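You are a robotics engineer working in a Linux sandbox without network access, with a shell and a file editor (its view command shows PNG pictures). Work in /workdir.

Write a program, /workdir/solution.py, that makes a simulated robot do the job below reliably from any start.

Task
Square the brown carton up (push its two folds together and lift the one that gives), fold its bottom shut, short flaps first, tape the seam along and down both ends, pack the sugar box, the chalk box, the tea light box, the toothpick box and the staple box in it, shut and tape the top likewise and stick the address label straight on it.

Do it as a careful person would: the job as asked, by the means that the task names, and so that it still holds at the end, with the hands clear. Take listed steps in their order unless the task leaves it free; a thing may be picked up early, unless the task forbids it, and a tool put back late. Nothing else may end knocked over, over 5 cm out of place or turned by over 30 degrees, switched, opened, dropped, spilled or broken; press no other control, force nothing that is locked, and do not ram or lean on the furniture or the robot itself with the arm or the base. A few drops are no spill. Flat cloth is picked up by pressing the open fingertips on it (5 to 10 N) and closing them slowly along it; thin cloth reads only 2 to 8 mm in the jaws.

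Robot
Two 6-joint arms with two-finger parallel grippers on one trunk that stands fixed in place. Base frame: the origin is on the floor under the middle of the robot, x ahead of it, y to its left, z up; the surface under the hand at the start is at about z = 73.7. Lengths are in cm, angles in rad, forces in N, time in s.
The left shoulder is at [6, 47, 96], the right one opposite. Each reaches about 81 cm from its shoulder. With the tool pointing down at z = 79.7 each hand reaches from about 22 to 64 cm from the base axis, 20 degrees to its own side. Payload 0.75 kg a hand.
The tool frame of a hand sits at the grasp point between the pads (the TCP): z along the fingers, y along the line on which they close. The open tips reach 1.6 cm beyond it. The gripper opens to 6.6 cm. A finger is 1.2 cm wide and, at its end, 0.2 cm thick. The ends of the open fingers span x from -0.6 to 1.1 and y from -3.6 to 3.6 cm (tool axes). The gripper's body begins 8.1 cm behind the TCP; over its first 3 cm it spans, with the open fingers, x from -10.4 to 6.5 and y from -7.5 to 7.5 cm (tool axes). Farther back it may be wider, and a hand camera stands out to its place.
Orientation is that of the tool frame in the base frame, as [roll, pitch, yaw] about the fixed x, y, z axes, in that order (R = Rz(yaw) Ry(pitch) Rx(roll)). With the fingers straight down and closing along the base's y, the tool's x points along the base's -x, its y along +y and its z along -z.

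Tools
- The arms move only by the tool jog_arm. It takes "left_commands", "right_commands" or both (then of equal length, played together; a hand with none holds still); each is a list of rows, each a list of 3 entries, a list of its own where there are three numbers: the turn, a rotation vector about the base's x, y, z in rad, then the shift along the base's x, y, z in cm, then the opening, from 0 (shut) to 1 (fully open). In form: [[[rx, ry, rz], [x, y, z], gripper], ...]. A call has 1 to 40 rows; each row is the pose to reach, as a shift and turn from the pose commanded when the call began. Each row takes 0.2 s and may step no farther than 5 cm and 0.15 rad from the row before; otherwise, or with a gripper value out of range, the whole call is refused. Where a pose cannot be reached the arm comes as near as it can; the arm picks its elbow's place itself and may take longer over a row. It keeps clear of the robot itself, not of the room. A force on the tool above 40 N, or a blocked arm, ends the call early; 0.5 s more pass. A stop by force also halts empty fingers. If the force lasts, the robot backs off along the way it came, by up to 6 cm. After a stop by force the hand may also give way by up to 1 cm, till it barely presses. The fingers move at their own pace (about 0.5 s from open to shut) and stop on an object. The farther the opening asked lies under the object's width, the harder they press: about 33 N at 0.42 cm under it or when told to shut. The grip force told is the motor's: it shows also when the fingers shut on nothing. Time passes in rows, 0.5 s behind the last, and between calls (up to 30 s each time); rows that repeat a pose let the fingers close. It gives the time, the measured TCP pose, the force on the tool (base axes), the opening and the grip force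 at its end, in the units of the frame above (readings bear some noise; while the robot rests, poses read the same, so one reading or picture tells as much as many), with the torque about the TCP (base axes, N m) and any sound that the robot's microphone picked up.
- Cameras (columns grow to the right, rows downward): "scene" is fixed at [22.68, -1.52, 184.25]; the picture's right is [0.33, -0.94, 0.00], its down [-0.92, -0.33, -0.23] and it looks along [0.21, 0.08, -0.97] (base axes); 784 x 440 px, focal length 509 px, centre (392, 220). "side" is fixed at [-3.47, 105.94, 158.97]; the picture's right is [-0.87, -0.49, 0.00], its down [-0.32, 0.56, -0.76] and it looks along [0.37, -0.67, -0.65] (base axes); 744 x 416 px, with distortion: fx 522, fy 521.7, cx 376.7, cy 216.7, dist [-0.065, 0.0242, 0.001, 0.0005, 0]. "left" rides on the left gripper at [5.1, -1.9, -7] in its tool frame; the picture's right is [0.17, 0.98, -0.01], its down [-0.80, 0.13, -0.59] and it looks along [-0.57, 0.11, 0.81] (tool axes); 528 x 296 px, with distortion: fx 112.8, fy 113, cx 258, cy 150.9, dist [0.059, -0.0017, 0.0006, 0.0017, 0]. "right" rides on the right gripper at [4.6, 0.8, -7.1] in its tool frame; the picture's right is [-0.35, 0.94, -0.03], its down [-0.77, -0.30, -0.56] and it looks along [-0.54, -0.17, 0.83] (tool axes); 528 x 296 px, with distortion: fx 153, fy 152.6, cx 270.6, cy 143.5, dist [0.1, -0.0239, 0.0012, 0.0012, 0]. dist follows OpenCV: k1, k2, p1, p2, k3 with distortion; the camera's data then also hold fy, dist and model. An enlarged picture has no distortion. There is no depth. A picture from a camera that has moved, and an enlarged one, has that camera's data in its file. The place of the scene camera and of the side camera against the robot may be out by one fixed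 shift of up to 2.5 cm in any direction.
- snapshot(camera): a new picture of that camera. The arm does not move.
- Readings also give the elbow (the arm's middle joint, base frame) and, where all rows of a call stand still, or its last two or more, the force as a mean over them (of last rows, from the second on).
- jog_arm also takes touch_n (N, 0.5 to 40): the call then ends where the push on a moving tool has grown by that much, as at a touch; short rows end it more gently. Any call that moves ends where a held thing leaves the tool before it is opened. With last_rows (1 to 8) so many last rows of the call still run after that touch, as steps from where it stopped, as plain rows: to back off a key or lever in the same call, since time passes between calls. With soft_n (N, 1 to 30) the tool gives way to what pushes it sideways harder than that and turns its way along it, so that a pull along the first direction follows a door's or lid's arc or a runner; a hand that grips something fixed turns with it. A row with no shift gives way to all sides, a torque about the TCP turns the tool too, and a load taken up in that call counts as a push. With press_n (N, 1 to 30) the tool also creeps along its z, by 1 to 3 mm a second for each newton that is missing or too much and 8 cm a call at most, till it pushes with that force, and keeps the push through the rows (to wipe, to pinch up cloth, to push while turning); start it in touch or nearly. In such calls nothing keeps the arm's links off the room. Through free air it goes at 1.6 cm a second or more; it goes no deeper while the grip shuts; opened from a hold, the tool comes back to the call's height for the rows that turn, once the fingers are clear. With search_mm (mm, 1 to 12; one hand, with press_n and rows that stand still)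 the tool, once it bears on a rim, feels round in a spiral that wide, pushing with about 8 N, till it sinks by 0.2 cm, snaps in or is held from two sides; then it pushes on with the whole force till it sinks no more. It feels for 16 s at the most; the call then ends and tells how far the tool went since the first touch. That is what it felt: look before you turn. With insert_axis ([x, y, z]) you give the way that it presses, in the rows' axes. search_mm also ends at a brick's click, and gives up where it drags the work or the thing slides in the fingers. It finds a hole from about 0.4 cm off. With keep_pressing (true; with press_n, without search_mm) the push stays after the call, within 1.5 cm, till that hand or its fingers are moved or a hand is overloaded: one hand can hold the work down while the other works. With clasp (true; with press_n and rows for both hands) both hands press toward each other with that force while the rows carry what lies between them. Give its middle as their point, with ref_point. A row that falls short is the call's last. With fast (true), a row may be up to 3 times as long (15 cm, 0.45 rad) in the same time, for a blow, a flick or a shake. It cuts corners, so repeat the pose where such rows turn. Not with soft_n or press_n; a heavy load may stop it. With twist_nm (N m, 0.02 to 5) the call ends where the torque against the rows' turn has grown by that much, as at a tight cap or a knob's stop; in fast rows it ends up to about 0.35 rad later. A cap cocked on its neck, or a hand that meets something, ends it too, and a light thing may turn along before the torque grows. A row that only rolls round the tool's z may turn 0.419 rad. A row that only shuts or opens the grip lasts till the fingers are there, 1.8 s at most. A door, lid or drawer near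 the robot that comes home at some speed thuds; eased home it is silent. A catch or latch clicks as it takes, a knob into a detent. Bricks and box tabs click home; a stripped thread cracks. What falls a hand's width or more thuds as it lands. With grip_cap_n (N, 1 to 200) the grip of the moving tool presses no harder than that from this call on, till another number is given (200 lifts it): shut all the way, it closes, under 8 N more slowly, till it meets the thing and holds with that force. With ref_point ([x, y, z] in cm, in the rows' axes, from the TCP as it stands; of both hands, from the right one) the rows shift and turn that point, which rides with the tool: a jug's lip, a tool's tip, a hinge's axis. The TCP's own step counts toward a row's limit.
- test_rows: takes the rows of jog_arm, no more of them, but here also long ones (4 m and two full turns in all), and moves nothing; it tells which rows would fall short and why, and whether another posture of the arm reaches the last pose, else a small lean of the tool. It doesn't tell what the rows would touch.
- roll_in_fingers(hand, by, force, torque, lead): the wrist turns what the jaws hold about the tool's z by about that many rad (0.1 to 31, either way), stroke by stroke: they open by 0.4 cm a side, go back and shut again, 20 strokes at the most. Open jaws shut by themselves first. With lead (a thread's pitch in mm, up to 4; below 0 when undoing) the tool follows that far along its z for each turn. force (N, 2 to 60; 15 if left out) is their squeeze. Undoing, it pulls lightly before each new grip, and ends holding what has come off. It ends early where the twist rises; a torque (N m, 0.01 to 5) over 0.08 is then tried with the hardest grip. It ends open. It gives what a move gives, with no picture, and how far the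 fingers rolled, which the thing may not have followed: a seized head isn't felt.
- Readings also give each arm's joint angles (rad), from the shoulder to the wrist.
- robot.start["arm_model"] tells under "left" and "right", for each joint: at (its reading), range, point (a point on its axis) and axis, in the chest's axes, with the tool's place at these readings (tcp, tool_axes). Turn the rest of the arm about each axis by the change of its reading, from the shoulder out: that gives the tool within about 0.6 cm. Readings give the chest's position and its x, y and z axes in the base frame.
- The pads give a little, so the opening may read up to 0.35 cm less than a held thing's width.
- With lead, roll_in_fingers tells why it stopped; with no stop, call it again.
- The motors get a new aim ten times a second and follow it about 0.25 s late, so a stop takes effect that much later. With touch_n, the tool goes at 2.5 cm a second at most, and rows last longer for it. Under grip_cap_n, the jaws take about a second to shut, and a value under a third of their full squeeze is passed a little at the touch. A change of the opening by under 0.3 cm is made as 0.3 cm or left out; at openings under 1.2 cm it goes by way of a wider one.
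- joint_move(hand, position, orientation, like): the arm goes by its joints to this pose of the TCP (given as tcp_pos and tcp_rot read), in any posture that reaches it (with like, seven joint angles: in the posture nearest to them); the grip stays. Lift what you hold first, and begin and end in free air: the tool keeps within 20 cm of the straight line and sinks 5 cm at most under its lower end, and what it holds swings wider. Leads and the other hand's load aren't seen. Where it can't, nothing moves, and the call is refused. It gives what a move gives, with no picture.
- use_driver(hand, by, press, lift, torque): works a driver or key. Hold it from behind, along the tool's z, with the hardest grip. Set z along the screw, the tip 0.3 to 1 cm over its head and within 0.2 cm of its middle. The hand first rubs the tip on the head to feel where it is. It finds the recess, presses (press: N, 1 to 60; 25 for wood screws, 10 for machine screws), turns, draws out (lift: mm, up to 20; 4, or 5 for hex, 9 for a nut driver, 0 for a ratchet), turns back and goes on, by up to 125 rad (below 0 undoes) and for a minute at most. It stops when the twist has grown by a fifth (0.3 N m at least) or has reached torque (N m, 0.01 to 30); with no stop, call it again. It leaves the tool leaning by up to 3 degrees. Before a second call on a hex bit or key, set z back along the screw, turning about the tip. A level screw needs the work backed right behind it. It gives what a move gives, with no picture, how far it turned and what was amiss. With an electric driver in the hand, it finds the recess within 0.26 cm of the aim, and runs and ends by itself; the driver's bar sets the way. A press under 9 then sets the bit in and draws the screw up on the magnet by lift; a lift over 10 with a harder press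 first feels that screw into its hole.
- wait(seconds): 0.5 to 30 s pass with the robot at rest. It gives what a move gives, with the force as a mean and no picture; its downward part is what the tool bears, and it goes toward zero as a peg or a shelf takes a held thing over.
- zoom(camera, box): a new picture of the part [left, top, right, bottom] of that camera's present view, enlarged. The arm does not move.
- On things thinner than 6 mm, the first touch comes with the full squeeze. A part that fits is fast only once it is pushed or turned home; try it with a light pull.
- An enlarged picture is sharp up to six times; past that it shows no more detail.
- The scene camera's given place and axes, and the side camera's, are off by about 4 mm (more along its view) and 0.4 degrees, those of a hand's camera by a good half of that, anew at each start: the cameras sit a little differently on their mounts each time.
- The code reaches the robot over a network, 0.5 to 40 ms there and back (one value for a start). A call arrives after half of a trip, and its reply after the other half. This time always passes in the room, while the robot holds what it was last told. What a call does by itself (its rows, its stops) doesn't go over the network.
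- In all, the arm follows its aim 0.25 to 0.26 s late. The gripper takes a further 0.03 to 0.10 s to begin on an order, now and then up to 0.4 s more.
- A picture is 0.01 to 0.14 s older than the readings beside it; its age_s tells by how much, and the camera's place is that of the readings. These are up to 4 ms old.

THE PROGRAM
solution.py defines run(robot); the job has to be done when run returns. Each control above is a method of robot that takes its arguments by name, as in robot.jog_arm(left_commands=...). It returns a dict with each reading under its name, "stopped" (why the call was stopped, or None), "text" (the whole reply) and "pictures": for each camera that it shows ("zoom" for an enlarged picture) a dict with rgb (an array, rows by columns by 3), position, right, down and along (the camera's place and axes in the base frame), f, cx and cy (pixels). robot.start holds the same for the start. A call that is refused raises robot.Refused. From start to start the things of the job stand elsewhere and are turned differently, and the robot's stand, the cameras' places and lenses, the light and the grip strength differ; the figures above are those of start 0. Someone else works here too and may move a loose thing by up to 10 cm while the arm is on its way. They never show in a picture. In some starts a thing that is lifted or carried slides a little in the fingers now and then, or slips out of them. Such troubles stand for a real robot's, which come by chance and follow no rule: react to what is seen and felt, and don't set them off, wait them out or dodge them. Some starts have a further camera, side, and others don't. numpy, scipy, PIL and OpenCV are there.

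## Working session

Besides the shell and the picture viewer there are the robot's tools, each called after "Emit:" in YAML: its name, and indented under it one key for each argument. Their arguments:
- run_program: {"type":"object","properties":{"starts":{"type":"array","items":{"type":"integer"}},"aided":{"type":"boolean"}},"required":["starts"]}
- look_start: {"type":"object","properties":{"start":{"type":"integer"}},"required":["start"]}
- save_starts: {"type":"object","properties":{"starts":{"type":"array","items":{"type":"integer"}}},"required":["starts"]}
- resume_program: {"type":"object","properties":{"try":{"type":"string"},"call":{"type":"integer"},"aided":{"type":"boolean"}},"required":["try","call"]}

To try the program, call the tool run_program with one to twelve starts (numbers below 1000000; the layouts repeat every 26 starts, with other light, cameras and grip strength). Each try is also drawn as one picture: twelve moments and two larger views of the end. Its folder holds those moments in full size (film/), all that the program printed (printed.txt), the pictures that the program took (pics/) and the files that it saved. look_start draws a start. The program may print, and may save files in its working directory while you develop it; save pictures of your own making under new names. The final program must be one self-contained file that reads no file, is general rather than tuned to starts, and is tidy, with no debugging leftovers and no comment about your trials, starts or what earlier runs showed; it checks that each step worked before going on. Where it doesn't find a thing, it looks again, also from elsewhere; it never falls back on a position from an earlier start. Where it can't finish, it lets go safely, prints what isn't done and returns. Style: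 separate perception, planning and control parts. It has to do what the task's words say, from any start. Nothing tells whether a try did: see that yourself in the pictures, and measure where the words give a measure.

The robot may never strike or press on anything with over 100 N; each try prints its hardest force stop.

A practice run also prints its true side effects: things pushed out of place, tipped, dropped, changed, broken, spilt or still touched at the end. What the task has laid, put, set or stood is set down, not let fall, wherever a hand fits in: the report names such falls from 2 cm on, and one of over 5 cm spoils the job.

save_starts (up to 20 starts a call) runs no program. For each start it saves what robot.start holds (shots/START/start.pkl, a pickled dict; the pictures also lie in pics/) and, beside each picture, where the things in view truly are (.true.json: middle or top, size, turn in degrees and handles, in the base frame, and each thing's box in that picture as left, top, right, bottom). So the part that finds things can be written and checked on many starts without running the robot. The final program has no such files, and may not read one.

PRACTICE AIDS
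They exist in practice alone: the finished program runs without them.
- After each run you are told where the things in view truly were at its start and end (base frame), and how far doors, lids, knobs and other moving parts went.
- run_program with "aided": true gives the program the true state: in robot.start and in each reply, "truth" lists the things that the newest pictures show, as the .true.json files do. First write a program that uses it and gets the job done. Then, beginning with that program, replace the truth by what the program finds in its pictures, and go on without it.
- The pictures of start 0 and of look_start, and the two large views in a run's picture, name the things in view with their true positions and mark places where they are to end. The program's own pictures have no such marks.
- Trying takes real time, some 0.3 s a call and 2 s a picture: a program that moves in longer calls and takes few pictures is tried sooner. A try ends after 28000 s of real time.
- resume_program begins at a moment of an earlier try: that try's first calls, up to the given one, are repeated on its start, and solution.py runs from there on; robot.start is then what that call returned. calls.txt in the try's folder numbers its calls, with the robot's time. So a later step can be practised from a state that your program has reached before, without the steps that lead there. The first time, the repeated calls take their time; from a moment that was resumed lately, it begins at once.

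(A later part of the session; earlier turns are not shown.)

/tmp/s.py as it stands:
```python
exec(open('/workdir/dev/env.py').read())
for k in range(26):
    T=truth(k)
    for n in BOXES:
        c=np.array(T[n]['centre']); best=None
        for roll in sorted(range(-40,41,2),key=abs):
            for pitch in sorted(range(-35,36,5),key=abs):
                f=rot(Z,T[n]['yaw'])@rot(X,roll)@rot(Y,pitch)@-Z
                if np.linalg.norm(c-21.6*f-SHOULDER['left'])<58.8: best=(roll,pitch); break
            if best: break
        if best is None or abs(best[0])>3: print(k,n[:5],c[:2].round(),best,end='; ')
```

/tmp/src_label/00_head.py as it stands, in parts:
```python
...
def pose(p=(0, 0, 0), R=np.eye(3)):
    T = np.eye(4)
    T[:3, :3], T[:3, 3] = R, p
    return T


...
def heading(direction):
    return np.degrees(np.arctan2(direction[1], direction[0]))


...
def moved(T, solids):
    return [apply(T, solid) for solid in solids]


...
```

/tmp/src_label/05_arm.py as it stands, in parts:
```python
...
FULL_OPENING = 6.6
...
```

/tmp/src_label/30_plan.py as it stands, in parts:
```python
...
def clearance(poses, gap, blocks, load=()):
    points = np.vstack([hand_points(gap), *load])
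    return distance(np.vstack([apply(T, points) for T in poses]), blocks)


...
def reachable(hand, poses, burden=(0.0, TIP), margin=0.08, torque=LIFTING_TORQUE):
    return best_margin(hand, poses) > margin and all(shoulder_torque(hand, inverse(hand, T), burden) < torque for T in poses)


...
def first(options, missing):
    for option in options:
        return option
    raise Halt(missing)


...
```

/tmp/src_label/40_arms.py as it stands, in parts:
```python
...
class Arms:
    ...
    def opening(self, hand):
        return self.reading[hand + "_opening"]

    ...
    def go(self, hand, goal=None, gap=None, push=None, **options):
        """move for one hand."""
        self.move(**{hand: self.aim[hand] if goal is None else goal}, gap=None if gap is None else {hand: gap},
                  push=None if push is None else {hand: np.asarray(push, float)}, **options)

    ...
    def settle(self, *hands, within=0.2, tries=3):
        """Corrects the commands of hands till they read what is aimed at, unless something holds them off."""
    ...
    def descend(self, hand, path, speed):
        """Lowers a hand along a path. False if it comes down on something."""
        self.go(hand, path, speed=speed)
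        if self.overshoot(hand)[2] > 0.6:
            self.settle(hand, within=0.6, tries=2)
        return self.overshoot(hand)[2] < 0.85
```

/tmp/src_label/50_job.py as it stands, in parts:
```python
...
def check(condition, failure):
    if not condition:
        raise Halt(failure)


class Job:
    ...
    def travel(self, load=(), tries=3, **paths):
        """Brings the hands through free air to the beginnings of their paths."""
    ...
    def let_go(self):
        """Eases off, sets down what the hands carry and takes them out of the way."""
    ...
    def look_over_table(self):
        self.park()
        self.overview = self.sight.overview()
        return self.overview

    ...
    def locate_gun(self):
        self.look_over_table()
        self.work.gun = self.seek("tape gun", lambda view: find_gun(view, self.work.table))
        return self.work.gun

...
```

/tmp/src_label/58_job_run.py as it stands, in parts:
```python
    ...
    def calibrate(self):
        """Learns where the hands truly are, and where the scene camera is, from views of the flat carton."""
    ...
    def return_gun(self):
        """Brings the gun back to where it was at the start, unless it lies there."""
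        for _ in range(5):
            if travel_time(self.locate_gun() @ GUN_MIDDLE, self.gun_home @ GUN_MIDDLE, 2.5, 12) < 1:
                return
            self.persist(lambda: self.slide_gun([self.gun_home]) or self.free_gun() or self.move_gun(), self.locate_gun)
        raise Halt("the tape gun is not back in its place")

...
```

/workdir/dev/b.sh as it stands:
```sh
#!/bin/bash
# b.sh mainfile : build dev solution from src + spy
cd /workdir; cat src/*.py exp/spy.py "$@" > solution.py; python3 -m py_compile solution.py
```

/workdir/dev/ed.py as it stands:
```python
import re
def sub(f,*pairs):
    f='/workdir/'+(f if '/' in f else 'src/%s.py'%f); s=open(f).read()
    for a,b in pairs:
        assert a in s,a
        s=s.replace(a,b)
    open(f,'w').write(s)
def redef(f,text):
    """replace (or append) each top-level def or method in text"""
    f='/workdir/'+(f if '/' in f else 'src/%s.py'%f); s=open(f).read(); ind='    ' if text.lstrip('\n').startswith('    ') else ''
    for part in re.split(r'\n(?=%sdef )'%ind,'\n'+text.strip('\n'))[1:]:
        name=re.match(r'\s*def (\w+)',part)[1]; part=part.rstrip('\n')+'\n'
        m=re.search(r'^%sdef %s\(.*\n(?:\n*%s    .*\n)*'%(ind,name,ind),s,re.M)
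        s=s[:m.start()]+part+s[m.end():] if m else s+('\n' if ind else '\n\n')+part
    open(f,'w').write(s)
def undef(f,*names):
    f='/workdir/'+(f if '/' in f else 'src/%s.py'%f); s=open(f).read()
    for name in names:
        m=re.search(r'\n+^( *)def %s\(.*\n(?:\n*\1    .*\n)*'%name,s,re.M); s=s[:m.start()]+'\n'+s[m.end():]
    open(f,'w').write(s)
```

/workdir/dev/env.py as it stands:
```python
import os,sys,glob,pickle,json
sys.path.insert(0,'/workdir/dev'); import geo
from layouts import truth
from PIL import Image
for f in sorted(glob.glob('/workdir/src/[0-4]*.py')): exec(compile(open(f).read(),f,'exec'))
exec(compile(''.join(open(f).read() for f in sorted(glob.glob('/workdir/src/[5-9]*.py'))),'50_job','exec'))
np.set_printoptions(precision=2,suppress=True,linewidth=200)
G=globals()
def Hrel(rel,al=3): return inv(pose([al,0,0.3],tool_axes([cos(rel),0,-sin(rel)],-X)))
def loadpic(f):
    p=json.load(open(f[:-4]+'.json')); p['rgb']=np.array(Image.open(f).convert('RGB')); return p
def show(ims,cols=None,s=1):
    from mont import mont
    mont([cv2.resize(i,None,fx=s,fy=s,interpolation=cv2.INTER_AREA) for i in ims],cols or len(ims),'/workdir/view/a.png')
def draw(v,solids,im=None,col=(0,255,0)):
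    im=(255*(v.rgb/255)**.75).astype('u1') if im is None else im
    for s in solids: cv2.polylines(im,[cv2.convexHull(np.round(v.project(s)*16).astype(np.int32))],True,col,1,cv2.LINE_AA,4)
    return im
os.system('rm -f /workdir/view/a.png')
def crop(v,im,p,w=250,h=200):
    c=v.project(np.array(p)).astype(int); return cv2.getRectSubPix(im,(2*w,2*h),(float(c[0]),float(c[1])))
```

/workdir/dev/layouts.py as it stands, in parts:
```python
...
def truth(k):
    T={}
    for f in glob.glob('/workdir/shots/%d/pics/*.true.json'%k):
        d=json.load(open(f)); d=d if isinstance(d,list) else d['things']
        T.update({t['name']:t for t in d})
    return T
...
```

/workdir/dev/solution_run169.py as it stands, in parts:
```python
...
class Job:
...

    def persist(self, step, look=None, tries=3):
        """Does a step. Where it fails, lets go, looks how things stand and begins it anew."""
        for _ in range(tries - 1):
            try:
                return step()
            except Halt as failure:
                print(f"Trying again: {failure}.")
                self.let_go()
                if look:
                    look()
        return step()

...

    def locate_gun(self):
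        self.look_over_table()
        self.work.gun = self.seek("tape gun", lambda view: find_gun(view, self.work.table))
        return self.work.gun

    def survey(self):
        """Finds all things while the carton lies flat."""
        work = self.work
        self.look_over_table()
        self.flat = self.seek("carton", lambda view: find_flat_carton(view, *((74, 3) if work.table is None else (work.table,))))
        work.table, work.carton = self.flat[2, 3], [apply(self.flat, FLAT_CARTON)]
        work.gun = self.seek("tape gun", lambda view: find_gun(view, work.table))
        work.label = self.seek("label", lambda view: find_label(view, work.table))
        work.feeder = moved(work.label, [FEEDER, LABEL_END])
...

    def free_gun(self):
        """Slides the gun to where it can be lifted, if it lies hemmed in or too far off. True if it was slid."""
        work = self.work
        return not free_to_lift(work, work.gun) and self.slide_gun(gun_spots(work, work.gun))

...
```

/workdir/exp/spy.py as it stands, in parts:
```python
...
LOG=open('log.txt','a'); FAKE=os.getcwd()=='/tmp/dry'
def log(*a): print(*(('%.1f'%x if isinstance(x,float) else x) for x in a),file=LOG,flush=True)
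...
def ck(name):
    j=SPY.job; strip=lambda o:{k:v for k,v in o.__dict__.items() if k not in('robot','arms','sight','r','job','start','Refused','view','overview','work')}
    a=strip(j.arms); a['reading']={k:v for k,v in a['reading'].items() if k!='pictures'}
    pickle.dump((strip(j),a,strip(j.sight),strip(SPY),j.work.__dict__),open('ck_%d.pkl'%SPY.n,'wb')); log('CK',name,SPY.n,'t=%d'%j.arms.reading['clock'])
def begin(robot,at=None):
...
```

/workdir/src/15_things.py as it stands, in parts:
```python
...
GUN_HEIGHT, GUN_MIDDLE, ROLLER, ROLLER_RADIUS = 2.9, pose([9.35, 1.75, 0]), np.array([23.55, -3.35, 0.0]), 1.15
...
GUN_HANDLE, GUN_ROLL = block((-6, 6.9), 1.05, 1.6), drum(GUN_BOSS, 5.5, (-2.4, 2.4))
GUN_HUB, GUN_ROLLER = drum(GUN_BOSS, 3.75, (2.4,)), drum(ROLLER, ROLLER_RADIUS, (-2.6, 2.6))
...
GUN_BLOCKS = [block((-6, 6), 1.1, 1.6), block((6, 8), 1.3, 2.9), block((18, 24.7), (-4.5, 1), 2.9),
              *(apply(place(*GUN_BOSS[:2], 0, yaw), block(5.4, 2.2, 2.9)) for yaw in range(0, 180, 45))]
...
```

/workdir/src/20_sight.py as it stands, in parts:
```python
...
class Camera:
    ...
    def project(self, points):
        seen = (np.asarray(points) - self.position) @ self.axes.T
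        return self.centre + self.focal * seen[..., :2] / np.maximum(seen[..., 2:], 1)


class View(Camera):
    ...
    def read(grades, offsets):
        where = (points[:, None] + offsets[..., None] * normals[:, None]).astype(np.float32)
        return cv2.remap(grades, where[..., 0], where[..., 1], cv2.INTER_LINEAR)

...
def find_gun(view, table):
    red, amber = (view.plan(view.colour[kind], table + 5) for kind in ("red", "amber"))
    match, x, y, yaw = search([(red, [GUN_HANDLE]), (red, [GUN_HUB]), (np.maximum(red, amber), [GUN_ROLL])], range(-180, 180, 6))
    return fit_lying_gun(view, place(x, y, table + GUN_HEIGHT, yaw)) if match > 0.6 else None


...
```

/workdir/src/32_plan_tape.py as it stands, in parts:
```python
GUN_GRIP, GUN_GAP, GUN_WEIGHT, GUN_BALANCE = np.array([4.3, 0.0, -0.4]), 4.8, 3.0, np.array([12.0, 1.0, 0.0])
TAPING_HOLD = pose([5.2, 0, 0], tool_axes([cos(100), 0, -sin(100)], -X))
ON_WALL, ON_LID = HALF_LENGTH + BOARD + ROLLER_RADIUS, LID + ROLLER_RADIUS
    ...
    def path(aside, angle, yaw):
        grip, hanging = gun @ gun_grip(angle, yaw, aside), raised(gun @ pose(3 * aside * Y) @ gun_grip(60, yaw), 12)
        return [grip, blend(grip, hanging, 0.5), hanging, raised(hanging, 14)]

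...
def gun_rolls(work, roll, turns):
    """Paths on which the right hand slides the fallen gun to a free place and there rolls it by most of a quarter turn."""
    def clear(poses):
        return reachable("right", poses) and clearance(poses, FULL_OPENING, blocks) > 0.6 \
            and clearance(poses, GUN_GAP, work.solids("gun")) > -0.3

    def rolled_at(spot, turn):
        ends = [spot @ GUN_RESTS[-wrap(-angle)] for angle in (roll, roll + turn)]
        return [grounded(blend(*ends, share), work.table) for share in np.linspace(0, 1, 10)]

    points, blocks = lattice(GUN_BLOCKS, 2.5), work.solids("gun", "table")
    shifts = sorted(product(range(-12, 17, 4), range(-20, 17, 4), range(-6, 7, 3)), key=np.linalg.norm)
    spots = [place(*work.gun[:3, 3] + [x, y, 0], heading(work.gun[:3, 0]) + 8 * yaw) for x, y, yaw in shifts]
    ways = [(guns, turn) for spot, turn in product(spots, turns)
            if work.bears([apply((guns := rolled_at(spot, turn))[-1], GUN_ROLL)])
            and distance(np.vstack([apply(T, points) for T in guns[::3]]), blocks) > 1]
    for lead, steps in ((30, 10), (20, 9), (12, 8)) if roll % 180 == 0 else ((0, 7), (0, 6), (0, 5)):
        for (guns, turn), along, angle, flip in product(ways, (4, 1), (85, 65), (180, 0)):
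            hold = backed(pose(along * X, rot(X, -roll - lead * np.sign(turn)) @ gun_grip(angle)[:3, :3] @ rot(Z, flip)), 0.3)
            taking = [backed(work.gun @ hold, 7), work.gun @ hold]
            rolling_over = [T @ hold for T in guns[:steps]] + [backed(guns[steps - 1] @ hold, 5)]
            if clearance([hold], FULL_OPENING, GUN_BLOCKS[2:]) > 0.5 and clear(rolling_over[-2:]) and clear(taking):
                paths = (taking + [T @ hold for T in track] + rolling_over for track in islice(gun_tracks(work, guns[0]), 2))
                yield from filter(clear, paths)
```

```bash
cd /workdir; cat > /tmp/e4.py <<'E'
exec(open('/workdir/dev/ed.py').read())
sub('32_plan_tape',('''        return reachable("right", poses) and clearance(poses, FULL_OPENING, blocks) > 0.6 \\''','''        return reachable("right", poses) and clearance(poses, ROLLING_GAP, blocks) > 0.4 \\'''),
('product(ways, (4, 1), (85, 65), (180, 0))','product(ways, (4, 0), (85, 73, 62), (180, 0))'),
('clearance([hold], FULL_OPENING, GUN_BLOCKS[2:])','clearance([hold], ROLLING_GAP, GUN_BLOCKS[2:])'),
('''TAPING_HOLD = pose(''','''ROLLING_GAP = 5.8
TAPING_HOLD = pose('''))
sub('50_job',('''    def locate_gun(self):
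        self.look_over_table()
''','''    def locate_gun(self):
        """Finds the tape gun and, if it has fallen on an edge or on its back, has it rolled onto its plate first."""
        for _ in range(5):
            fallen = find_fallen_gun(self.look_over_table(), self.work.table)
            if fallen is None:
                break
            self.work.gun, roll = fallen
            try:
                self.roll_gun_over(roll, (-90, 90) if roll == 180 else (-roll,))
            except Halt as failure:
                self.recover(failure)
        check(fallen is None, "the fallen tape gun could not be righted")
'''),('''                print(f"Trying again: {failure}.")
                self.let_go()
''','''                self.recover(failure)
'''),('''    def persist(''','''    def recover(self, failure):
        print(f"Trying again: {failure}.")
        self.let_go()

    def persist('''))
sub('52_job_tape',('''    def free_gun(self):''','''    def roll_gun_over(self, roll, turns):
        arms = self.arms
        path, arms.gap["right"] = first(gun_rolls(self.work, roll, turns), "the fallen tape gun is out of reach"), ROLLING_GAP
        self.travel(right=path)
        arms.settle("right")
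        check(arms.descend("right", path[1], 4), "the fingers came down on the tape gun")
        arms.go("right", gap=0, hold=4, grip_cap_n=25)
        check(arms.opening("right") > 1.6, "the fingers missed the tape gun")
        arms.go("right", path[2:-1], speed=5, turn=20)
        arms.go("right", gap=GUN_GAP, hold=4)
        arms.go("right", path[-1], speed=5, grip_cap_n=200)

    def free_gun(self):'''))
E
python3 /tmp/e4.py; cat > exp/m5.py <<'E'

def print(*a,file=None,**k):
    import builtins
    builtins.print(*a,file=LOG,flush=True)
_ff=find_fallen_gun
def find_fallen_gun(v,t):
    r=_ff(v,t); g=SPY.fresh.get('red tape gun') or SPY.truth['red tape gun']
    log('SEEN#%d'%SPY.n,r and (r[1],(r[0]@GUN_MIDDLE)[:3,3]-g['centre'],round(heading(r[0][:3,0])-g['yaw'])),'true',g['centre'],g['yaw'],'tilt',g['tilt'],'h %.1f'%(g['centre'][2]-t))
    im=np.ascontiguousarray((255*(v.rgb/255)**.7).astype('u1'))
    for s in moved(r[0],[GUN_HANDLE,GUN_ROLL,GUN_ROLLER]) if r else (): cv2.polylines(im,[cv2.convexHull(np.round(v.project(s)*16).astype(np.int32))],True,(0,255,0),1,cv2.LINE_AA,4)
    Image.fromarray(cv2.getRectSubPix(im,(400,400),tuple(v.project(g['centre']).tolist()))).save('v%04d_fall.png'%SPY.n)
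    return r
def main(robot):
    j=begin(robot); j.calibrate(); ck('cal'); w=j.work
    turn=(90,-90)[int(robot.start['pictures']['scene']['rgb'].sum())%2]
    for want in (turn,180,-turn):
        log('WANT',want)
        for _ in range(3):
            f=find_fallen_gun(j.look_over_table(),w.table); w.gun,roll=f or (find_gun(j.overview,w.table),0)
            if roll==want or roll==180: break
            try: j.roll_gun_over(roll,((90,-90) if want==180 else (want,)) if roll==0 else (roll,))
            except Halt as e: log('SETUP',e); j.let_go()
        log('RIGHT')
        try: j.locate_gun(); log('OK')
        except Halt as e: log('NO',e); break
    j.return_gun(); log('HOME')
E
dev/b.sh exp/m5.py && echo built
```

```text
built
```

Emit:
run_program:
  starts: [1110,1089,1099,1071,1103]
  aided: true

```text
start 1110: the program ran to its end; ended at 468 s after 206 calls; force stops 0; side effects: none; picture: runs/171_start1110/film.png
truly, at the start (base frame, cm): brown carton middle [46.1, 15.1, 74.9], turned -104.0 degrees; sugar box middle [58.1, 31.8, 76.5], turned 43.0 degrees; brown carton inside top [41.8, 16.2, 82.6], turned -104.0 degrees; chalk box middle [65.6, 15.1, 75.8], turned 61.0 degrees; tea light box middle [50.9, 48.5, 76.4], turned -110.0 degrees; toothpick box middle [45.1, 36.9, 76.4], turned 15.0 degrees; staple box middle [64.5, 41.4, 76.0], turned -37.0 degrees; address label middle [41.4, -36.5, 82.2], turned -104.0 degrees; brown carton back bottom flap middle [33.9, 2.7, 75.8], turned to 0.0 degrees (shut 90.0, open 0.0); brown carton back wall middle [42.5, 0.5, 75.8], turned to 178.0 degrees (shut 90.0, open 0.0); red tape gun middle [38.6, -18.1, 77.6], turned 13.0 degrees; brown carton back top flap middle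 [51.1, -1.6, 75.8], turned to 0.0 degrees (shut 90.0, open 0.0); brown carton front bottom flap middle [37.5, 17.2, 74.9], turned to 0.0 degrees (shut 90.0, open 0.0); brown carton left bottom flap middle [38.6, 20.1, 75.5], turned to 0.0 degrees (shut 90.0, open 0.0); brown carton left wall middle [46.9, 18.0, 75.5], turned to 2.0 degrees (shut 90.0, open 0.0); brown carton front top flap middle [54.8, 12.9, 74.9], turned to 0.0 degrees (shut 90.0, open 0.0)
truly, at the end (base frame, cm): brown carton middle [46.2, 15.1, 74.9], turned -104.0 degrees; sugar box middle [58.1, 31.8, 76.5], turned 43.0 degrees; brown carton inside top [41.9, 16.2, 82.6], turned -104.0 degrees; chalk box middle [65.6, 15.1, 75.8], turned 61.0 degrees; tea light box middle [50.9, 48.5, 76.4], turned -110.0 degrees; toothpick box middle [45.1, 36.9, 76.4], turned 15.0 degrees; staple box middle [64.5, 41.4, 76.0], turned -37.0 degrees; address label middle [46.2, -36.5, 82.2], turned -111.0 degrees
truly, parts that move: brown carton back bottom flap turns from 90 (shut) to 0 (open) degrees: 0 at the start, 0 to 0.1 on the way, 0.1 at the end; brown carton back wall turns from 90 (shut) to 0 (open) degrees: 178 at the start, 178 to 178 on the way, 178 at the end; brown carton back top flap turns from 90 (shut) to 0 (open) degrees: 0 at the start, 0 to 0.1 on the way, 0.1 at the end; brown carton front bottom flap turns from 90 (shut) to 0 (open) degrees: 0 at the start, -0.1 to 0 on the way, 0 at the end; brown carton left bottom flap turns from 90 (shut) to 0 (open) degrees: 0 at the start, 0 to 0.2 on the way, 0.2 at the end; brown carton left wall turns from 90 (shut) to 0 (open) degrees: 2 at the start, 2 to 2 on the way, 2 at the end; brown carton front top flap turns from 90 (shut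) to 0 (open) degrees: 0 at the start, -0.1 to 0 on the way, -0 at the end; brown carton left top flap turns from 90 (shut) to 0 (open) degrees: 0 at the start, 0 to 0 on the way, 0 at the end

start 1089: the program ran to its end; ended at 353 s after 173 calls; force stops 0; side effects: tape gun on the floor; picture: runs/171_start1089/film.png
truly, at the start (base frame, cm): brown carton middle [40.2, 1.5, 74.8], turned -69.0 degrees; sugar box middle [51.8, 28.9, 76.4], turned 20.0 degrees; brown carton inside top [36.1, -0.1, 82.5], turned -69.0 degrees; chalk box middle [55.3, 43.5, 75.7], turned 96.0 degrees; tea light box middle [36.0, 27.8, 76.3], turned 124.0 degrees; toothpick box middle [34.4, 37.9, 76.3], turned -155.0 degrees; staple box middle [39.8, 18.3, 75.9], turned 49.0 degrees; address label middle [60.8, -46.9, 82.1], turned -41.0 degrees; brown carton left bottom flap middle [31.2, 1.3, 75.5], turned to 0.0 degrees (shut 90.0, open 0.0); brown carton front bottom flap middle [31.9, -1.6, 74.8], turned to 0.0 degrees (shut 90.0, open 0.0); brown carton left top flap middle [47.1, 7.3, 75.5], turned to 0.0 degrees (shut 90.0, open 0.0); brown carton back bottom flap middle [37.2, -15.7, 75.7], turned to 0.0 degrees (shut 90.0, open 0.0); brown carton left wall middle [39.2, 4.3, 75.5], turned to 2.0 degrees (shut 90.0, open 0.0); brown carton front top flap middle [48.6, 4.6, 74.8], turned to 0.0 degrees (shut 90.0, open 0.0); brown carton back wall middle [45.5, -12.5, 75.7], turned to 178.0 degrees (shut 90.0, open 0.0); brown carton right wall middle [46.6, -15.4, 75.1], turned to 2.0 degrees (shut 90.0, open 0.0)
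truly, at the end (base frame, cm): brown carton middle [40.3, 1.5, 74.8], turned -69.0 degrees; sugar box middle [51.8, 28.9, 76.4], turned 20.0 degrees; brown carton inside top [36.1, -0.1, 82.5], turned -69.0 degrees; chalk box middle [55.3, 43.5, 75.7], turned 96.0 degrees; tea light box middle [36.0, 27.8, 76.3], turned 124.0 degrees; toothpick box middle [34.4, 37.9, 76.3], turned -155.0 degrees; staple box middle [39.8, 18.3, 75.9], turned 49.0 degrees; address label middle [60.8, -46.9, 82.1], turned -41.0 degrees
truly, parts that move: brown carton left bottom flap turns from 90 (shut) to 0 (open) degrees: 0 at the start, 0 to 0 on the way, 0 at the end; brown carton front bottom flap turns from 90 (shut) to 0 (open) degrees: 0 at the start, 0 to 0 on the way, -0 at the end; brown carton left top flap turns from 90 (shut) to 0 (open) degrees: 0 at the start, 0 to 0 on the way, 0 at the end; brown carton back bottom flap turns from 90 (shut) to 0 (open) degrees: 0 at the start, 0 to 0.4 on the way, 0.4 at the end; brown carton left wall turns from 90 (shut) to 0 (open) degrees: 2 at the start, 2 to 2 on the way, 2 at the end; brown carton front top flap turns from 90 (shut) to 0 (open) degrees: 0 at the start, 0 to 0 on the way, -0 at the end; brown carton back wall turns from 90 (shut) to 0 (open) degrees: 178 at the start, 178 to 178 on the way, 178 at the end; brown carton right wall turns from 90 (shut) to 0 (open) degrees: 2 at the start, 2 to 2 on the way, 2 at the end

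start 1099: the program ran to its end; ended at 539 s after 242 calls; force stops 0; side effects: none; picture: runs/171_start1099/film.png
truly, at the start (base frame, cm): sugar box middle [63.4, 9.7, 75.5], turned -60.0 degrees; brown carton inside top [34.5, -8.7, 81.6], turned -93.0 degrees; chalk box middle [40.9, 35.8, 74.8], turned -121.0 degrees; tea light box middle [51.3, 32.3, 75.4], turned 3.0 degrees; toothpick box middle [57.2, 1.0, 75.4], turned 62.0 degrees; staple box middle [40.8, 12.4, 75.0], turned -178.0 degrees; address label middle [29.7, -58.0, 81.2], turned -90.0 degrees; brown carton left bottom flap middle [30.6, -5.4, 74.6], turned to 0.0 degrees (shut 90.0, open 0.0); brown carton front bottom flap middle [30.0, -8.4, 73.9], turned to 0.0 degrees (shut 90.0, open 0.0); brown carton left wall middle [39.0, -5.8, 74.6], turned to 2.0 degrees (shut 90.0, open 0.0); brown carton back bottom flap middle [29.4, -23.4, 74.7], turned to 0.1 degrees (shut 90.0, open 0.0); brown carton back wall middle [38.2, -23.8, 74.7], turned to 178.0 degrees (shut 90.0, open 0.0); brown carton left top flap middle [47.5, -6.2, 74.6], turned to 0.0 degrees (shut 90.0, open 0.0); brown carton front top flap middle [47.8, -9.2, 73.9], turned to 0.0 degrees (shut 90.0, open 0.0); brown carton back top flap middle [47.1, -24.2, 74.7], turned to 0.0 degrees (shut 90.0, open 0.0); red tape gun middle [41.4, -39.3, 76.6], turned -43.0 degrees
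truly, at the end (base frame, cm): brown carton middle [39.7, -5.7, 73.9], turned -102.0 degrees; sugar box middle [63.4, 9.7, 75.5], turned -60.0 degrees; brown carton inside top [35.3, -4.7, 81.5], turned -102.0 degrees; chalk box middle [40.9, 35.8, 74.8], turned -121.0 degrees; tea light box middle [51.3, 32.3, 75.4], turned 3.0 degrees; toothpick box middle [57.4, 1.0, 75.4], turned 64.0 degrees; staple box middle [40.8, 12.4, 75.0], turned -178.0 degrees; address label middle [29.6, -58.0, 81.2], turned -89.0 degrees; label feeder middle [32.2, -58.0, 77.4], turned -89.0 degrees
truly, parts that move: brown carton left bottom flap turns from 90 (shut) to 0 (open) degrees: 0 at the start, 0 to 0 on the way, 0 at the end; brown carton front bottom flap turns from 90 (shut) to 0 (open) degrees: 0 at the start, 0 to 0 on the way, 0 at the end; brown carton left wall turns from 90 (shut) to 0 (open) degrees: 2 at the start, 2 to 2 on the way, 2 at the end; brown carton back bottom flap turns from 90 (shut) to 0 (open) degrees: 0.1 at the start, 0.1 to 0.1 on the way, 0.1 at the end; brown carton back wall turns from 90 (shut) to 0 (open) degrees: 178 at the start, 178 to 178 on the way, 178 at the end; brown carton left top flap turns from 90 (shut) to 0 (open) degrees: 0 at the start, 0 to 0 on the way, 0 at the end; brown carton front top flap turns from 90 (shut) to 0 (open) degrees: 0 at the start, 0 to 0 on the way, 0 at the end; brown carton back top flap turns from 90 (shut) to 0 (open) degrees: 0 at the start, 0 to 0 on the way, 0 at the end

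start 1071: the program ran to its end; ended at 320 s after 139 calls; force stops 0; side effects: none; picture: runs/171_start1071/film.png
truly, at the start (base frame, cm): brown carton middle [44.4, 4.8, 73.6], turned -79.0 degrees; sugar box middle [37.7, 21.6, 75.3], turned -52.0 degrees; brown carton inside top [40.0, 4.0, 81.3], turned -79.0 degrees; chalk box middle [61.8, 30.2, 74.6], turned -99.0 degrees; tea light box middle [37.8, 37.2, 75.2], turned -15.0 degrees; toothpick box middle [54.6, 28.4, 75.2], turned 81.0 degrees; staple box middle [59.2, 14.1, 74.8], turned 117.0 degrees; address label middle [37.5, -52.3, 81.0], turned -117.0 degrees; brown carton back bottom flap middle [38.5, -11.5, 74.6], turned to 0.0 degrees (shut 90.0, open 0.0); brown carton front bottom flap middle [35.7, 3.2, 73.6], turned to 0.0 degrees (shut 90.0, open 0.0); brown carton left bottom flap middle [35.5, 6.2, 74.3], turned to 0.0 degrees (shut 90.0, open 0.0); brown carton back wall middle [47.2, -9.9, 74.6], turned to 178.0 degrees (shut 90.0, open 0.0); brown carton left wall middle [43.9, 7.8, 74.3], turned to 2.0 degrees (shut 90.0, open 0.0); brown carton left top flap middle [52.2, 9.4, 74.3], turned to 0.0 degrees (shut 90.0, open 0.0); brown carton back top flap middle [55.9, -8.2, 74.6], turned to 0.0 degrees (shut 90.0, open 0.0); brown carton front top flap middle [53.1, 6.5, 73.6], turned to 0.0 degrees (shut 90.0, open 0.0)
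truly, at the end (base frame, cm): brown carton middle [44.4, 4.9, 73.6], turned -79.0 degrees; sugar box middle [37.7, 21.6, 75.3], turned -52.0 degrees; brown carton inside top [40.0, 4.0, 81.3], turned -79.0 degrees; chalk box middle [61.8, 30.2, 74.6], turned -99.0 degrees; tea light box middle [37.8, 37.2, 75.2], turned -15.0 degrees; toothpick box middle [54.6, 28.4, 75.2], turned 81.0 degrees; staple box middle [59.2, 14.1, 74.8], turned 117.0 degrees; address label middle [37.5, -52.3, 81.0], turned -117.0 degrees
truly, parts that move: brown carton back bottom flap turns from 90 (shut) to 0 (open) degrees: 0 at the start, 0 to 0 on the way, 0 at the end; brown carton front bottom flap turns from 90 (shut) to 0 (open) degrees: 0 at the start, 0 to 0 on the way, -0 at the end; brown carton left bottom flap turns from 90 (shut) to 0 (open) degrees: 0 at the start, 0 to 0.1 on the way, 0.1 at the end; brown carton back wall turns from 90 (shut) to 0 (open) degrees: 178 at the start, 178 to 178 on the way, 178 at the end; brown carton left wall turns from 90 (shut) to 0 (open) degrees: 2 at the start, 2 to 2 on the way, 2 at the end; brown carton left top flap turns from 90 (shut) to 0 (open) degrees: 0 at the start, 0 to 0 on the way, 0 at the end; brown carton back top flap turns from 90 (shut) to 0 (open) degrees: 0 at the start, 0 to 0.1 on the way, 0.1 at the end; brown carton front top flap turns from 90 (shut) to 0 (open) degrees: 0 at the start, 0 to 0 on the way, -0 at the end

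start 1103: the program ran to its end; ended at 530 s after 247 calls; force stops 0; side effects: none; picture: runs/171_start1103/film.png
truly, at the start (base frame, cm): brown carton middle [42.0, 7.6, 74.3], turned -97.0 degrees; sugar box middle [54.4, 48.4, 76.0], turned -65.0 degrees; brown carton inside top [37.6, 8.1, 82.0], turned -97.0 degrees; chalk box middle [47.6, 29.0, 75.3], turned -57.0 degrees; tea light box middle [63.1, 10.0, 75.9], turned 108.0 degrees; toothpick box middle [38.4, 37.5, 75.9], turned 22.0 degrees; staple box middle [61.8, 30.2, 75.5], turned 144.0 degrees; address label middle [53.1, -44.1, 81.7], turned -101.0 degrees; brown carton back bottom flap middle [31.4, -6.2, 75.3], turned to 0.0 degrees (shut 90.0, open 0.0); brown carton left wall middle [42.4, 10.6, 75.0], turned to 2.0 degrees (shut 90.0, open 0.0); brown carton back wall middle [40.2, -7.3, 75.3], turned to 178.0 degrees (shut 90.0, open 0.0); brown carton left top flap middle [50.8, 9.5, 75.0], turned to 0.0 degrees (shut 90.0, open 0.0); brown carton left bottom flap middle [33.9, 11.6, 75.0], turned to 0.0 degrees (shut 90.0, open 0.0); brown carton front bottom flap middle [33.2, 8.6, 74.3], turned to 0.0 degrees (shut 90.0, open 0.0); brown carton front top flap middle [50.8, 6.5, 74.3], turned to 0.0 degrees (shut 90.0, open 0.0); brown carton back top flap middle [49.0, -8.4, 75.3], turned to 0.0 degrees (shut 90.0, open 0.0)
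truly, at the end (base frame, cm): brown carton middle [42.0, 7.6, 74.3], turned -97.0 degrees; sugar box middle [54.4, 48.4, 76.0], turned -65.0 degrees; brown carton inside top [37.6, 8.1, 82.0], turned -97.0 degrees; chalk box middle [47.6, 29.0, 75.3], turned -57.0 degrees; tea light box middle [63.1, 10.0, 75.9], turned 108.0 degrees; toothpick box middle [38.4, 37.5, 75.9], turned 22.0 degrees; staple box middle [61.8, 30.2, 75.5], turned 144.0 degrees; address label middle [53.1, -44.2, 81.7], turned -101.0 degrees
truly, parts that move: brown carton back bottom flap turns from 90 (shut) to 0 (open) degrees: 0 at the start, 0 to 0 on the way, 0 at the end; brown carton left wall turns from 90 (shut) to 0 (open) degrees: 2 at the start, 2 to 2 on the way, 2 at the end; brown carton back wall turns from 90 (shut) to 0 (open) degrees: 178 at the start, 178 to 178 on the way, 178 at the end; brown carton left top flap turns from 90 (shut) to 0 (open) degrees: 0 at the start, 0 to 0 on the way, 0 at the end; brown carton left bottom flap turns from 90 (shut) to 0 (open) degrees: 0 at the start, 0 to 0 on the way, 0 at the end; brown carton front bottom flap turns from 90 (shut) to 0 (open) degrees: 0 at the start, 0 to 0 on the way, 0 at the end; brown carton front top flap turns from 90 (shut) to 0 (open) degrees: 0 at the start, 0 to 0 on the way, 0 at the end; brown carton back top flap turns from 90 (shut) to 0 (open) degrees: 0 at the start, 0 to 0 on the way, 0 at the end
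```

```bash
cd /workdir; cp dev/solution_run169.py solution.py; for d in runs/171_*; do echo $d; grep -v "^#\|^  fit" $d/log.txt | cut -c1-170; done
```

```text
runs/171_start1071
CK cal 66 t=129
WANT 90
SEEN#70 None true [52.5, -36.6, 76.4] 10.0 tilt 0 h 3.1
SEEN#81 None true [49.0, -27.9, 76.4] 46.0 tilt 1 h 3.1
SEEN#95 None true [48.1, -31.4, 76.4] 58.0 tilt 0 h 3.1
RIGHT
SEEN#107 None true [51.5, -29.6, 76.4] 44.0 tilt 0 h 3.1
OK
WANT 180
SEEN#111 None true [51.5, -29.6, 76.4] 44.0 tilt 0 h 3.1
SEEN#126 None true [59.1, -35.9, 76.4] 30.0 tilt 0 h 3.1
SEEN#139 None true [62.5, -36.8, 76.4] 15.0 tilt 0 h 3.1
FAIL [('roll_gun_over', 2429), ('first', 887), ('gun_rolls', 1506)] TypeError: 'NoneType' object is not subscriptable
runs/171_start1089
CK cal 72 t=124
WANT -90
SEEN#78 None true [56.6, -26.7, 77.5] -4.0 tilt 0 h 3.0
SEEN#94 None true [46.1, -38.1, 77.5] 33.0 tilt 0 h 3.0
SEEN#110 None true [43.3, -40.3, 79.1] 19.0 tilt 33 h 4.6
  !118 stopped in row 3 (right hand): the held thing left the tool; the commanded pose is now the
SETUP stopped in row 3 (right hand): the held thing left the tool
  !124  heard: thud
RIGHT
SEEN#130 None true [36.8, -34.0, 80.7] 57.0 tilt 153 h 6.2
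NO the tape gun is nowhere to be seen
SEEN#155 None true [36.8, -34.0, 80.7] 57.0 tilt 153 h 6.2
FAIL [('return_gun', 2842), ('locate_gun', 1901), ('seek', 1879), ('first', 889)] <run_path>.Halt: the tape gun is nowhere to be seen
runs/171_start1099
CK cal 71 t=123
WANT -90
SEEN#77 None true [41.4, -39.3, 76.6] -43.0 tilt 0 h 2.9
SEEN#94 None true [50.1, -49.3, 76.6] -70.0 tilt 0 h 2.9
SEEN#107 None true [43.7, -51.6, 76.6] -61.0 tilt 0 h 2.9
RIGHT
SEEN#120 None true [42.4, -52.8, 76.6] -65.0 tilt 0 h 2.9
OK
WANT 180
SEEN#126 None true [42.4, -52.8, 76.6] -65.0 tilt 0 h 2.9
SEEN#139 None true [42.6, -52.6, 76.6] -58.0 tilt 0 h 2.9
SEEN#153 None true [42.2, -55.6, 76.6] -80.0 tilt 0 h 2.9
RIGHT
SEEN#169 None true [42.0, -52.0, 76.6] -78.0 tilt 0 h 2.9
OK
WANT 90
SEEN#175 None true [42.0, -52.0, 76.6] -78.0 tilt 0 h 2.9
SEEN#190 None true [51.8, -51.8, 76.6] -67.0 tilt 0 h 2.9
SEEN#206 None true [48.9, -53.2, 76.6] -78.0 tilt 0 h 2.9
RIGHT
SEEN#220 None true [50.3, -52.9, 76.6] -75.0 tilt 0 h 2.9
OK
SEEN#226 None true [50.3, -52.9, 76.6] -75.0 tilt 0 h 2.9
MOVED#233 brown carton [38.9 -8.8 73.9] [39.7 -5.7 73.9]
SEEN#242 None true [41.5, -39.6, 76.6] -43.0 tilt 0 h 2.9
HOME
runs/171_start1103
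CK cal 70 t=132
WANT 90
SEEN#76 None true [43.8, -26.3, 77.1] 23.0 tilt 0 h 3.2
SEEN#90 None true [44.9, -27.7, 77.1] 15.0 tilt 0 h 3.2
SEEN#105 None true [44.7, -26.9, 77.1] 18.0 tilt 0 h 3.2
RIGHT
SEEN#121 None true [45.7, -25.4, 77.1] -1.0 tilt 0 h 3.2
OK
WANT 180
SEEN#127 None true [45.7, -25.4, 77.1] -1.0 tilt 0 h 3.2
SEEN#144 None true [50.5, -33.6, 77.1] -2.0 tilt 0 h 3.2
SEEN#158 None true [51.3, -33.8, 77.1] 0.0 tilt 0 h 3.2
RIGHT
SEEN#173 None true [48.0, -33.5, 77.1] 1.0 tilt 0 h 3.2
OK
WANT -90
SEEN#179 None true [48.0, -33.5, 77.1] 1.0 tilt 0 h 3.2
SEEN#193 None true [48.8, -33.5, 77.1] 4.0 tilt 0 h 3.2
SEEN#209 None true [49.7, -33.5, 77.1] 1.0 tilt 0 h 3.2
RIGHT
SEEN#223 None true [50.6, -33.7, 77.1] 0.0 tilt 0 h 3.2
OK
SEEN#229 None true [50.6, -33.7, 77.1] 0.0 tilt 0 h 3.2
SEEN#247 None true [44.0, -26.5, 77.1] 19.0 tilt 0 h 3.2
HOME
runs/171_start1110
CK cal 65 t=126
WANT 90
SEEN#69 None true [38.6, -18.1, 77.6] 13.0 tilt 0 h 2.8
SEEN#81 None true [33.9, -16.4, 77.7] 24.0 tilt 1 h 2.9
SETUP the fallen tape gun is out of reach
SEEN#88 None true [33.9, -16.4, 77.7] 24.0 tilt 1 h 2.9
SETUP the fallen tape gun is out of reach
RIGHT
SEEN#95 None true [33.9, -16.4, 77.7] 24.0 tilt 1 h 2.9
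OK
WANT 180
SEEN#99 None true [33.9, -16.4, 77.7] 24.0 tilt 1 h 2.9
SEEN#114 None true [36.3, -25.5, 77.6] -2.0 tilt 0 h 2.8
SEEN#129 None true [40.5, -24.2, 77.6] -14.0 tilt 0 h 2.8
RIGHT
SEEN#144 None true [42.3, -25.6, 77.6] -11.0 tilt 0 h 2.8
OK
WANT -90
SEEN#148 None true [42.3, -25.6, 77.6] -11.0 tilt 0 h 2.8
SEEN#160 None true [45.8, -24.9, 77.6] -25.0 tilt 0 h 2.8
SEEN#172 None true [42.2, -25.0, 77.6] -15.0 tilt 0 h 2.8
RIGHT
SEEN#186 None true [43.1, -25.5, 77.6] -12.0 tilt 0 h 2.8
OK
SEEN#190 None true [43.1, -25.5, 77.6] -12.0 tilt 0 h 2.8
SEEN#206 None true [38.7, -18.6, 77.6] 13.0 tilt 0 h 2.8
HOME
```

```bash
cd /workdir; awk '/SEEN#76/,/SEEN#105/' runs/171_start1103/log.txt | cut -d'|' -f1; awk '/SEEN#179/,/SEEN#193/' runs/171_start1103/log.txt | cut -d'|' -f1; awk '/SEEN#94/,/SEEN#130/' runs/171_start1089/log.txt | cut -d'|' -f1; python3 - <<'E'
exec(open('/workdir/dev/env.py').read())
fs=sorted(glob.glob('/workdir/runs/171_start1089/v*_fall.png'))[:4]
ims=[np.array(Image.open(f)) for f in fs]
show(ims,4,.8)
E
```

```text
SEEN#76 None true [43.8, -26.3, 77.1] 23.0 tilt 0 h 3.2
#77 r [ 34.4 -30.3  82.6] e [-0.2  0.3  0.3] F [0 0 2] o 5.8 
#78 r [ 34.6 -30.5  82.1] e [-0.   0.1 -0.2] F [0 0 2] o 5.8 
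#79 r [ 35.6 -32.   75.2] e [-0.1 -0.4 -0.2] F [0 0 3] o 5.8 
#80 r [ 35.7 -31.9  75.2] e [-0.1 -0.3 -0.3] F [0 0 7] o 2.2 
#81 r [ 35.7 -30.9  75.9] e [ 0.  -0.6 -0.1] F [-5 -4 19] o 2.2 
#82 r [ 35.7 -30.7  76.3] e [ 0.1 -0.5  0.3] F [-8 -7 22] o 4.5 
#83 r [ 35.  -34.9  78.2] e [-0.1 -0.4 -0.4] F [ 2  0 -4] o 4.8 
#84 r [ 10.  -75.9 105.9] e [ 0.   0.1 -0.1] F [ 0  0 -3] o 4.8 
SEEN#90 None true [44.9, -27.7, 77.1] 15.0 tilt 0 h 3.2
#91 r [ 38.7 -29.7  82.4] e [-0.3 -0.1  0.1] F [0 0 2] o 5.8 
#92 r [ 38.7 -29.7  82. ] e [-0.4 -0.1 -0.3] F [-4 -3  0] o 5.8 
#93 r [ 39.1 -29.6  82.3] e [ 0.1  0.  -0. ] F [-3 -2  0] o 5.8 
#94 r [ 40.5 -30.8  75.6] e [0.5 0.1 0.1] F [0 1 2] o 5.8 
#95 r [ 40.5 -30.8  75.6] e [0.5 0.1 0.1] F [-2 -1  7] o 2.5 
#96 r [ 40.2 -29.8  76.3] e [ 0.6 -0.3 -0. ] F [-2 -1  0] o 2.2 
#97 r [ 40.2 -29.6  76.4] e [ 0.6 -0.2  0.1] F [-3  0  3] o 4.8 
#98 r [ 40.8 -33.8  79.1] e [ 0.6 -0.1  0.1] F [ 0  0 -4] o 4.8 
#99 r [ 10.  -75.9 106. ] e [ 0.   0.1 -0. ] F [ 0  0 -4] o 4.8 
SEEN#105 None true [44.7, -26.9, 77.1] 18.0 tilt 0 h 3.2
SEEN#179 None true [48.0, -33.5, 77.1] 1.0 tilt 0 h 3.2
#180 r [ 38.2 -38.2  81.6] e [ 0.2  0.  -0. ] F [-1 -2  2] o 5.8 
#181 r [ 38.5 -34.9  75.8] e [-0.1 -0.2  0.2] F [-8 -4 15] o 5.8 
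#182 r [ 38.7 -34.8  75.6] e [ 0.2 -0.1 -0.1] F [-2 -1  3] o 3.3 
#183 r [ 39.3 -36.   76.7] e [0.  0.3 0.3] F [-4 -1  6] o 2.2 
#184 r [ 39.2 -36.   76.8] e [-0.1  0.4  0.4] F [-5  0 13] o 2.2 
#185 r [ 39.3 -36.   76.7] e [-0.   0.4  0.4] F [-5 -2 12] o 4.8 
#186 r [ 36.4 -33.1  78.5] e [ 0.1 -0.  -0. ] F [ 1  0 -3] o 4.8 
#187 r [ 10. -76. 106.] e [ 0.  0. -0.] F [0 0 2] o 4.8 
SEEN#193 None true [48.8, -33.5, 77.1] 4.0 tilt 0 h 3.2
SEEN#94 None true [46.1, -38.1, 77.5] 33.0 tilt 0 h 3.0
#95 r [ 44.5 -44.8  82.6] e [0.4 0.  0.3] F [ 0 -1  2] o 5.8 
#96 r [ 44.4 -44.7  82.2] e [ 0.3  0.1 -0.1] F [0 0 2] o 5.8 
#97 r [ 44.1 -44.7  82.2] e [-0.1  0.1 -0.1] F [0 0 1] o 5.8 
#98 r [ 42.4 -41.9  76.4] e [-0.4 -0.4  0.2] F [-1 -3  9] o 5.8 
#99 r [ 42.2 -41.9  76.2] e [-0.5 -0.3 -0.1] F [ 1 -1  7] o 3.4 
#100 r [ 39.5 -43.4  78.6] e [-0.2 -0.3  0.2] F [-3 -1  4] o 2.2 
#101 r [ 39.5 -43.4  78.6] e [-0.2 -0.3  0.2] F [-3 -1  4] o 2.2 
#102 r [ 39.5 -43.4  78.5] e [-0.2 -0.3  0.1] F [-1  0  0] o 4.8 
#103 r [ 36.3 -40.5  80.8] e [ 0.1 -0.3  0.2] F [ 2  2 -4] o 4.8 
#104 r [  9.9 -75.8 105.9] e [-0.1  0.2 -0.1] F [ 0  1 -1] o 4.8 
SEEN#110 None true [43.3, -40.3, 79.1] 19.0 tilt 33 h 4.6
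#111 r [ 39.8 -46.1  82.3] e [ 0.2 -0.2  0.1] F [1 0 2] o 5.8 
#112 r [ 39.5 -46.   82.2] e [-0.  -0.  -0.1] F [1 0 2] o 5.8 
#113 r [ 38.9 -42.5  76.2] e [-0.1  0.  -0. ] F [1 0 2] o 5.8 
#114 r [ 38.9 -42.3  76.2] e [-0.1  0.1 -0.1] F [1 0 4] o 3.8 
#115 r [ 38.9 -42.7  78.4] e [-0.3 -0.1  0. ] F [-3 -2  3] o 3.5 
#116 r [ 38.9 -42.7  78.4] e [-0.3 -0.1  0. ] F [-3 -1  3] o 3.5 
#117 r [ 39.  -42.6  78.4] e [-0.2  0.  -0. ] F [-2  0  1] o 4.8 
#118 r [ 37.2 -41.3  79.4] e [ 1.9 -1.  -1.2] F [ 0 -1 -1] o 4.8 
  !118 stopped in row 3 (right hand): the held thing left the tool; the commanded pose is now the
#119 
SETUP stopped in row 3 (right hand): the held thing left the tool
#120 l [  9.6  76.2 106.1] e [ 0.  0. -0.] F [0 0 1] o 6.6 r [ 37.1 -41.4  79.2] e [-0.  0. -0.] F [ 0  1 -4] o 4.8 
#121 l [  9.6  76.2 106.1] e [ 0.  0. -0.] F [ 0 -1  0] o 6.6 
#122 r [ 37.1 -41.4  79.1] e [ 0.   0.  -0.1] F [-1  0 -4] o 6.6 
#123 r [ 33.3 -38.9  83.4] e [0.  0.2 0. ] F [ 2  2 -7] o 6.6 
#124 r [ 10.  -75.8 105.8] e [ 0.   0.2 -0.2] F [ 0  4 -3] o 6.6 
  !124  heard: thud
RIGHT
SEEN#130 None true [36.8, -34.0, 80.7] 57.0 tilt 153 h 6.2
```

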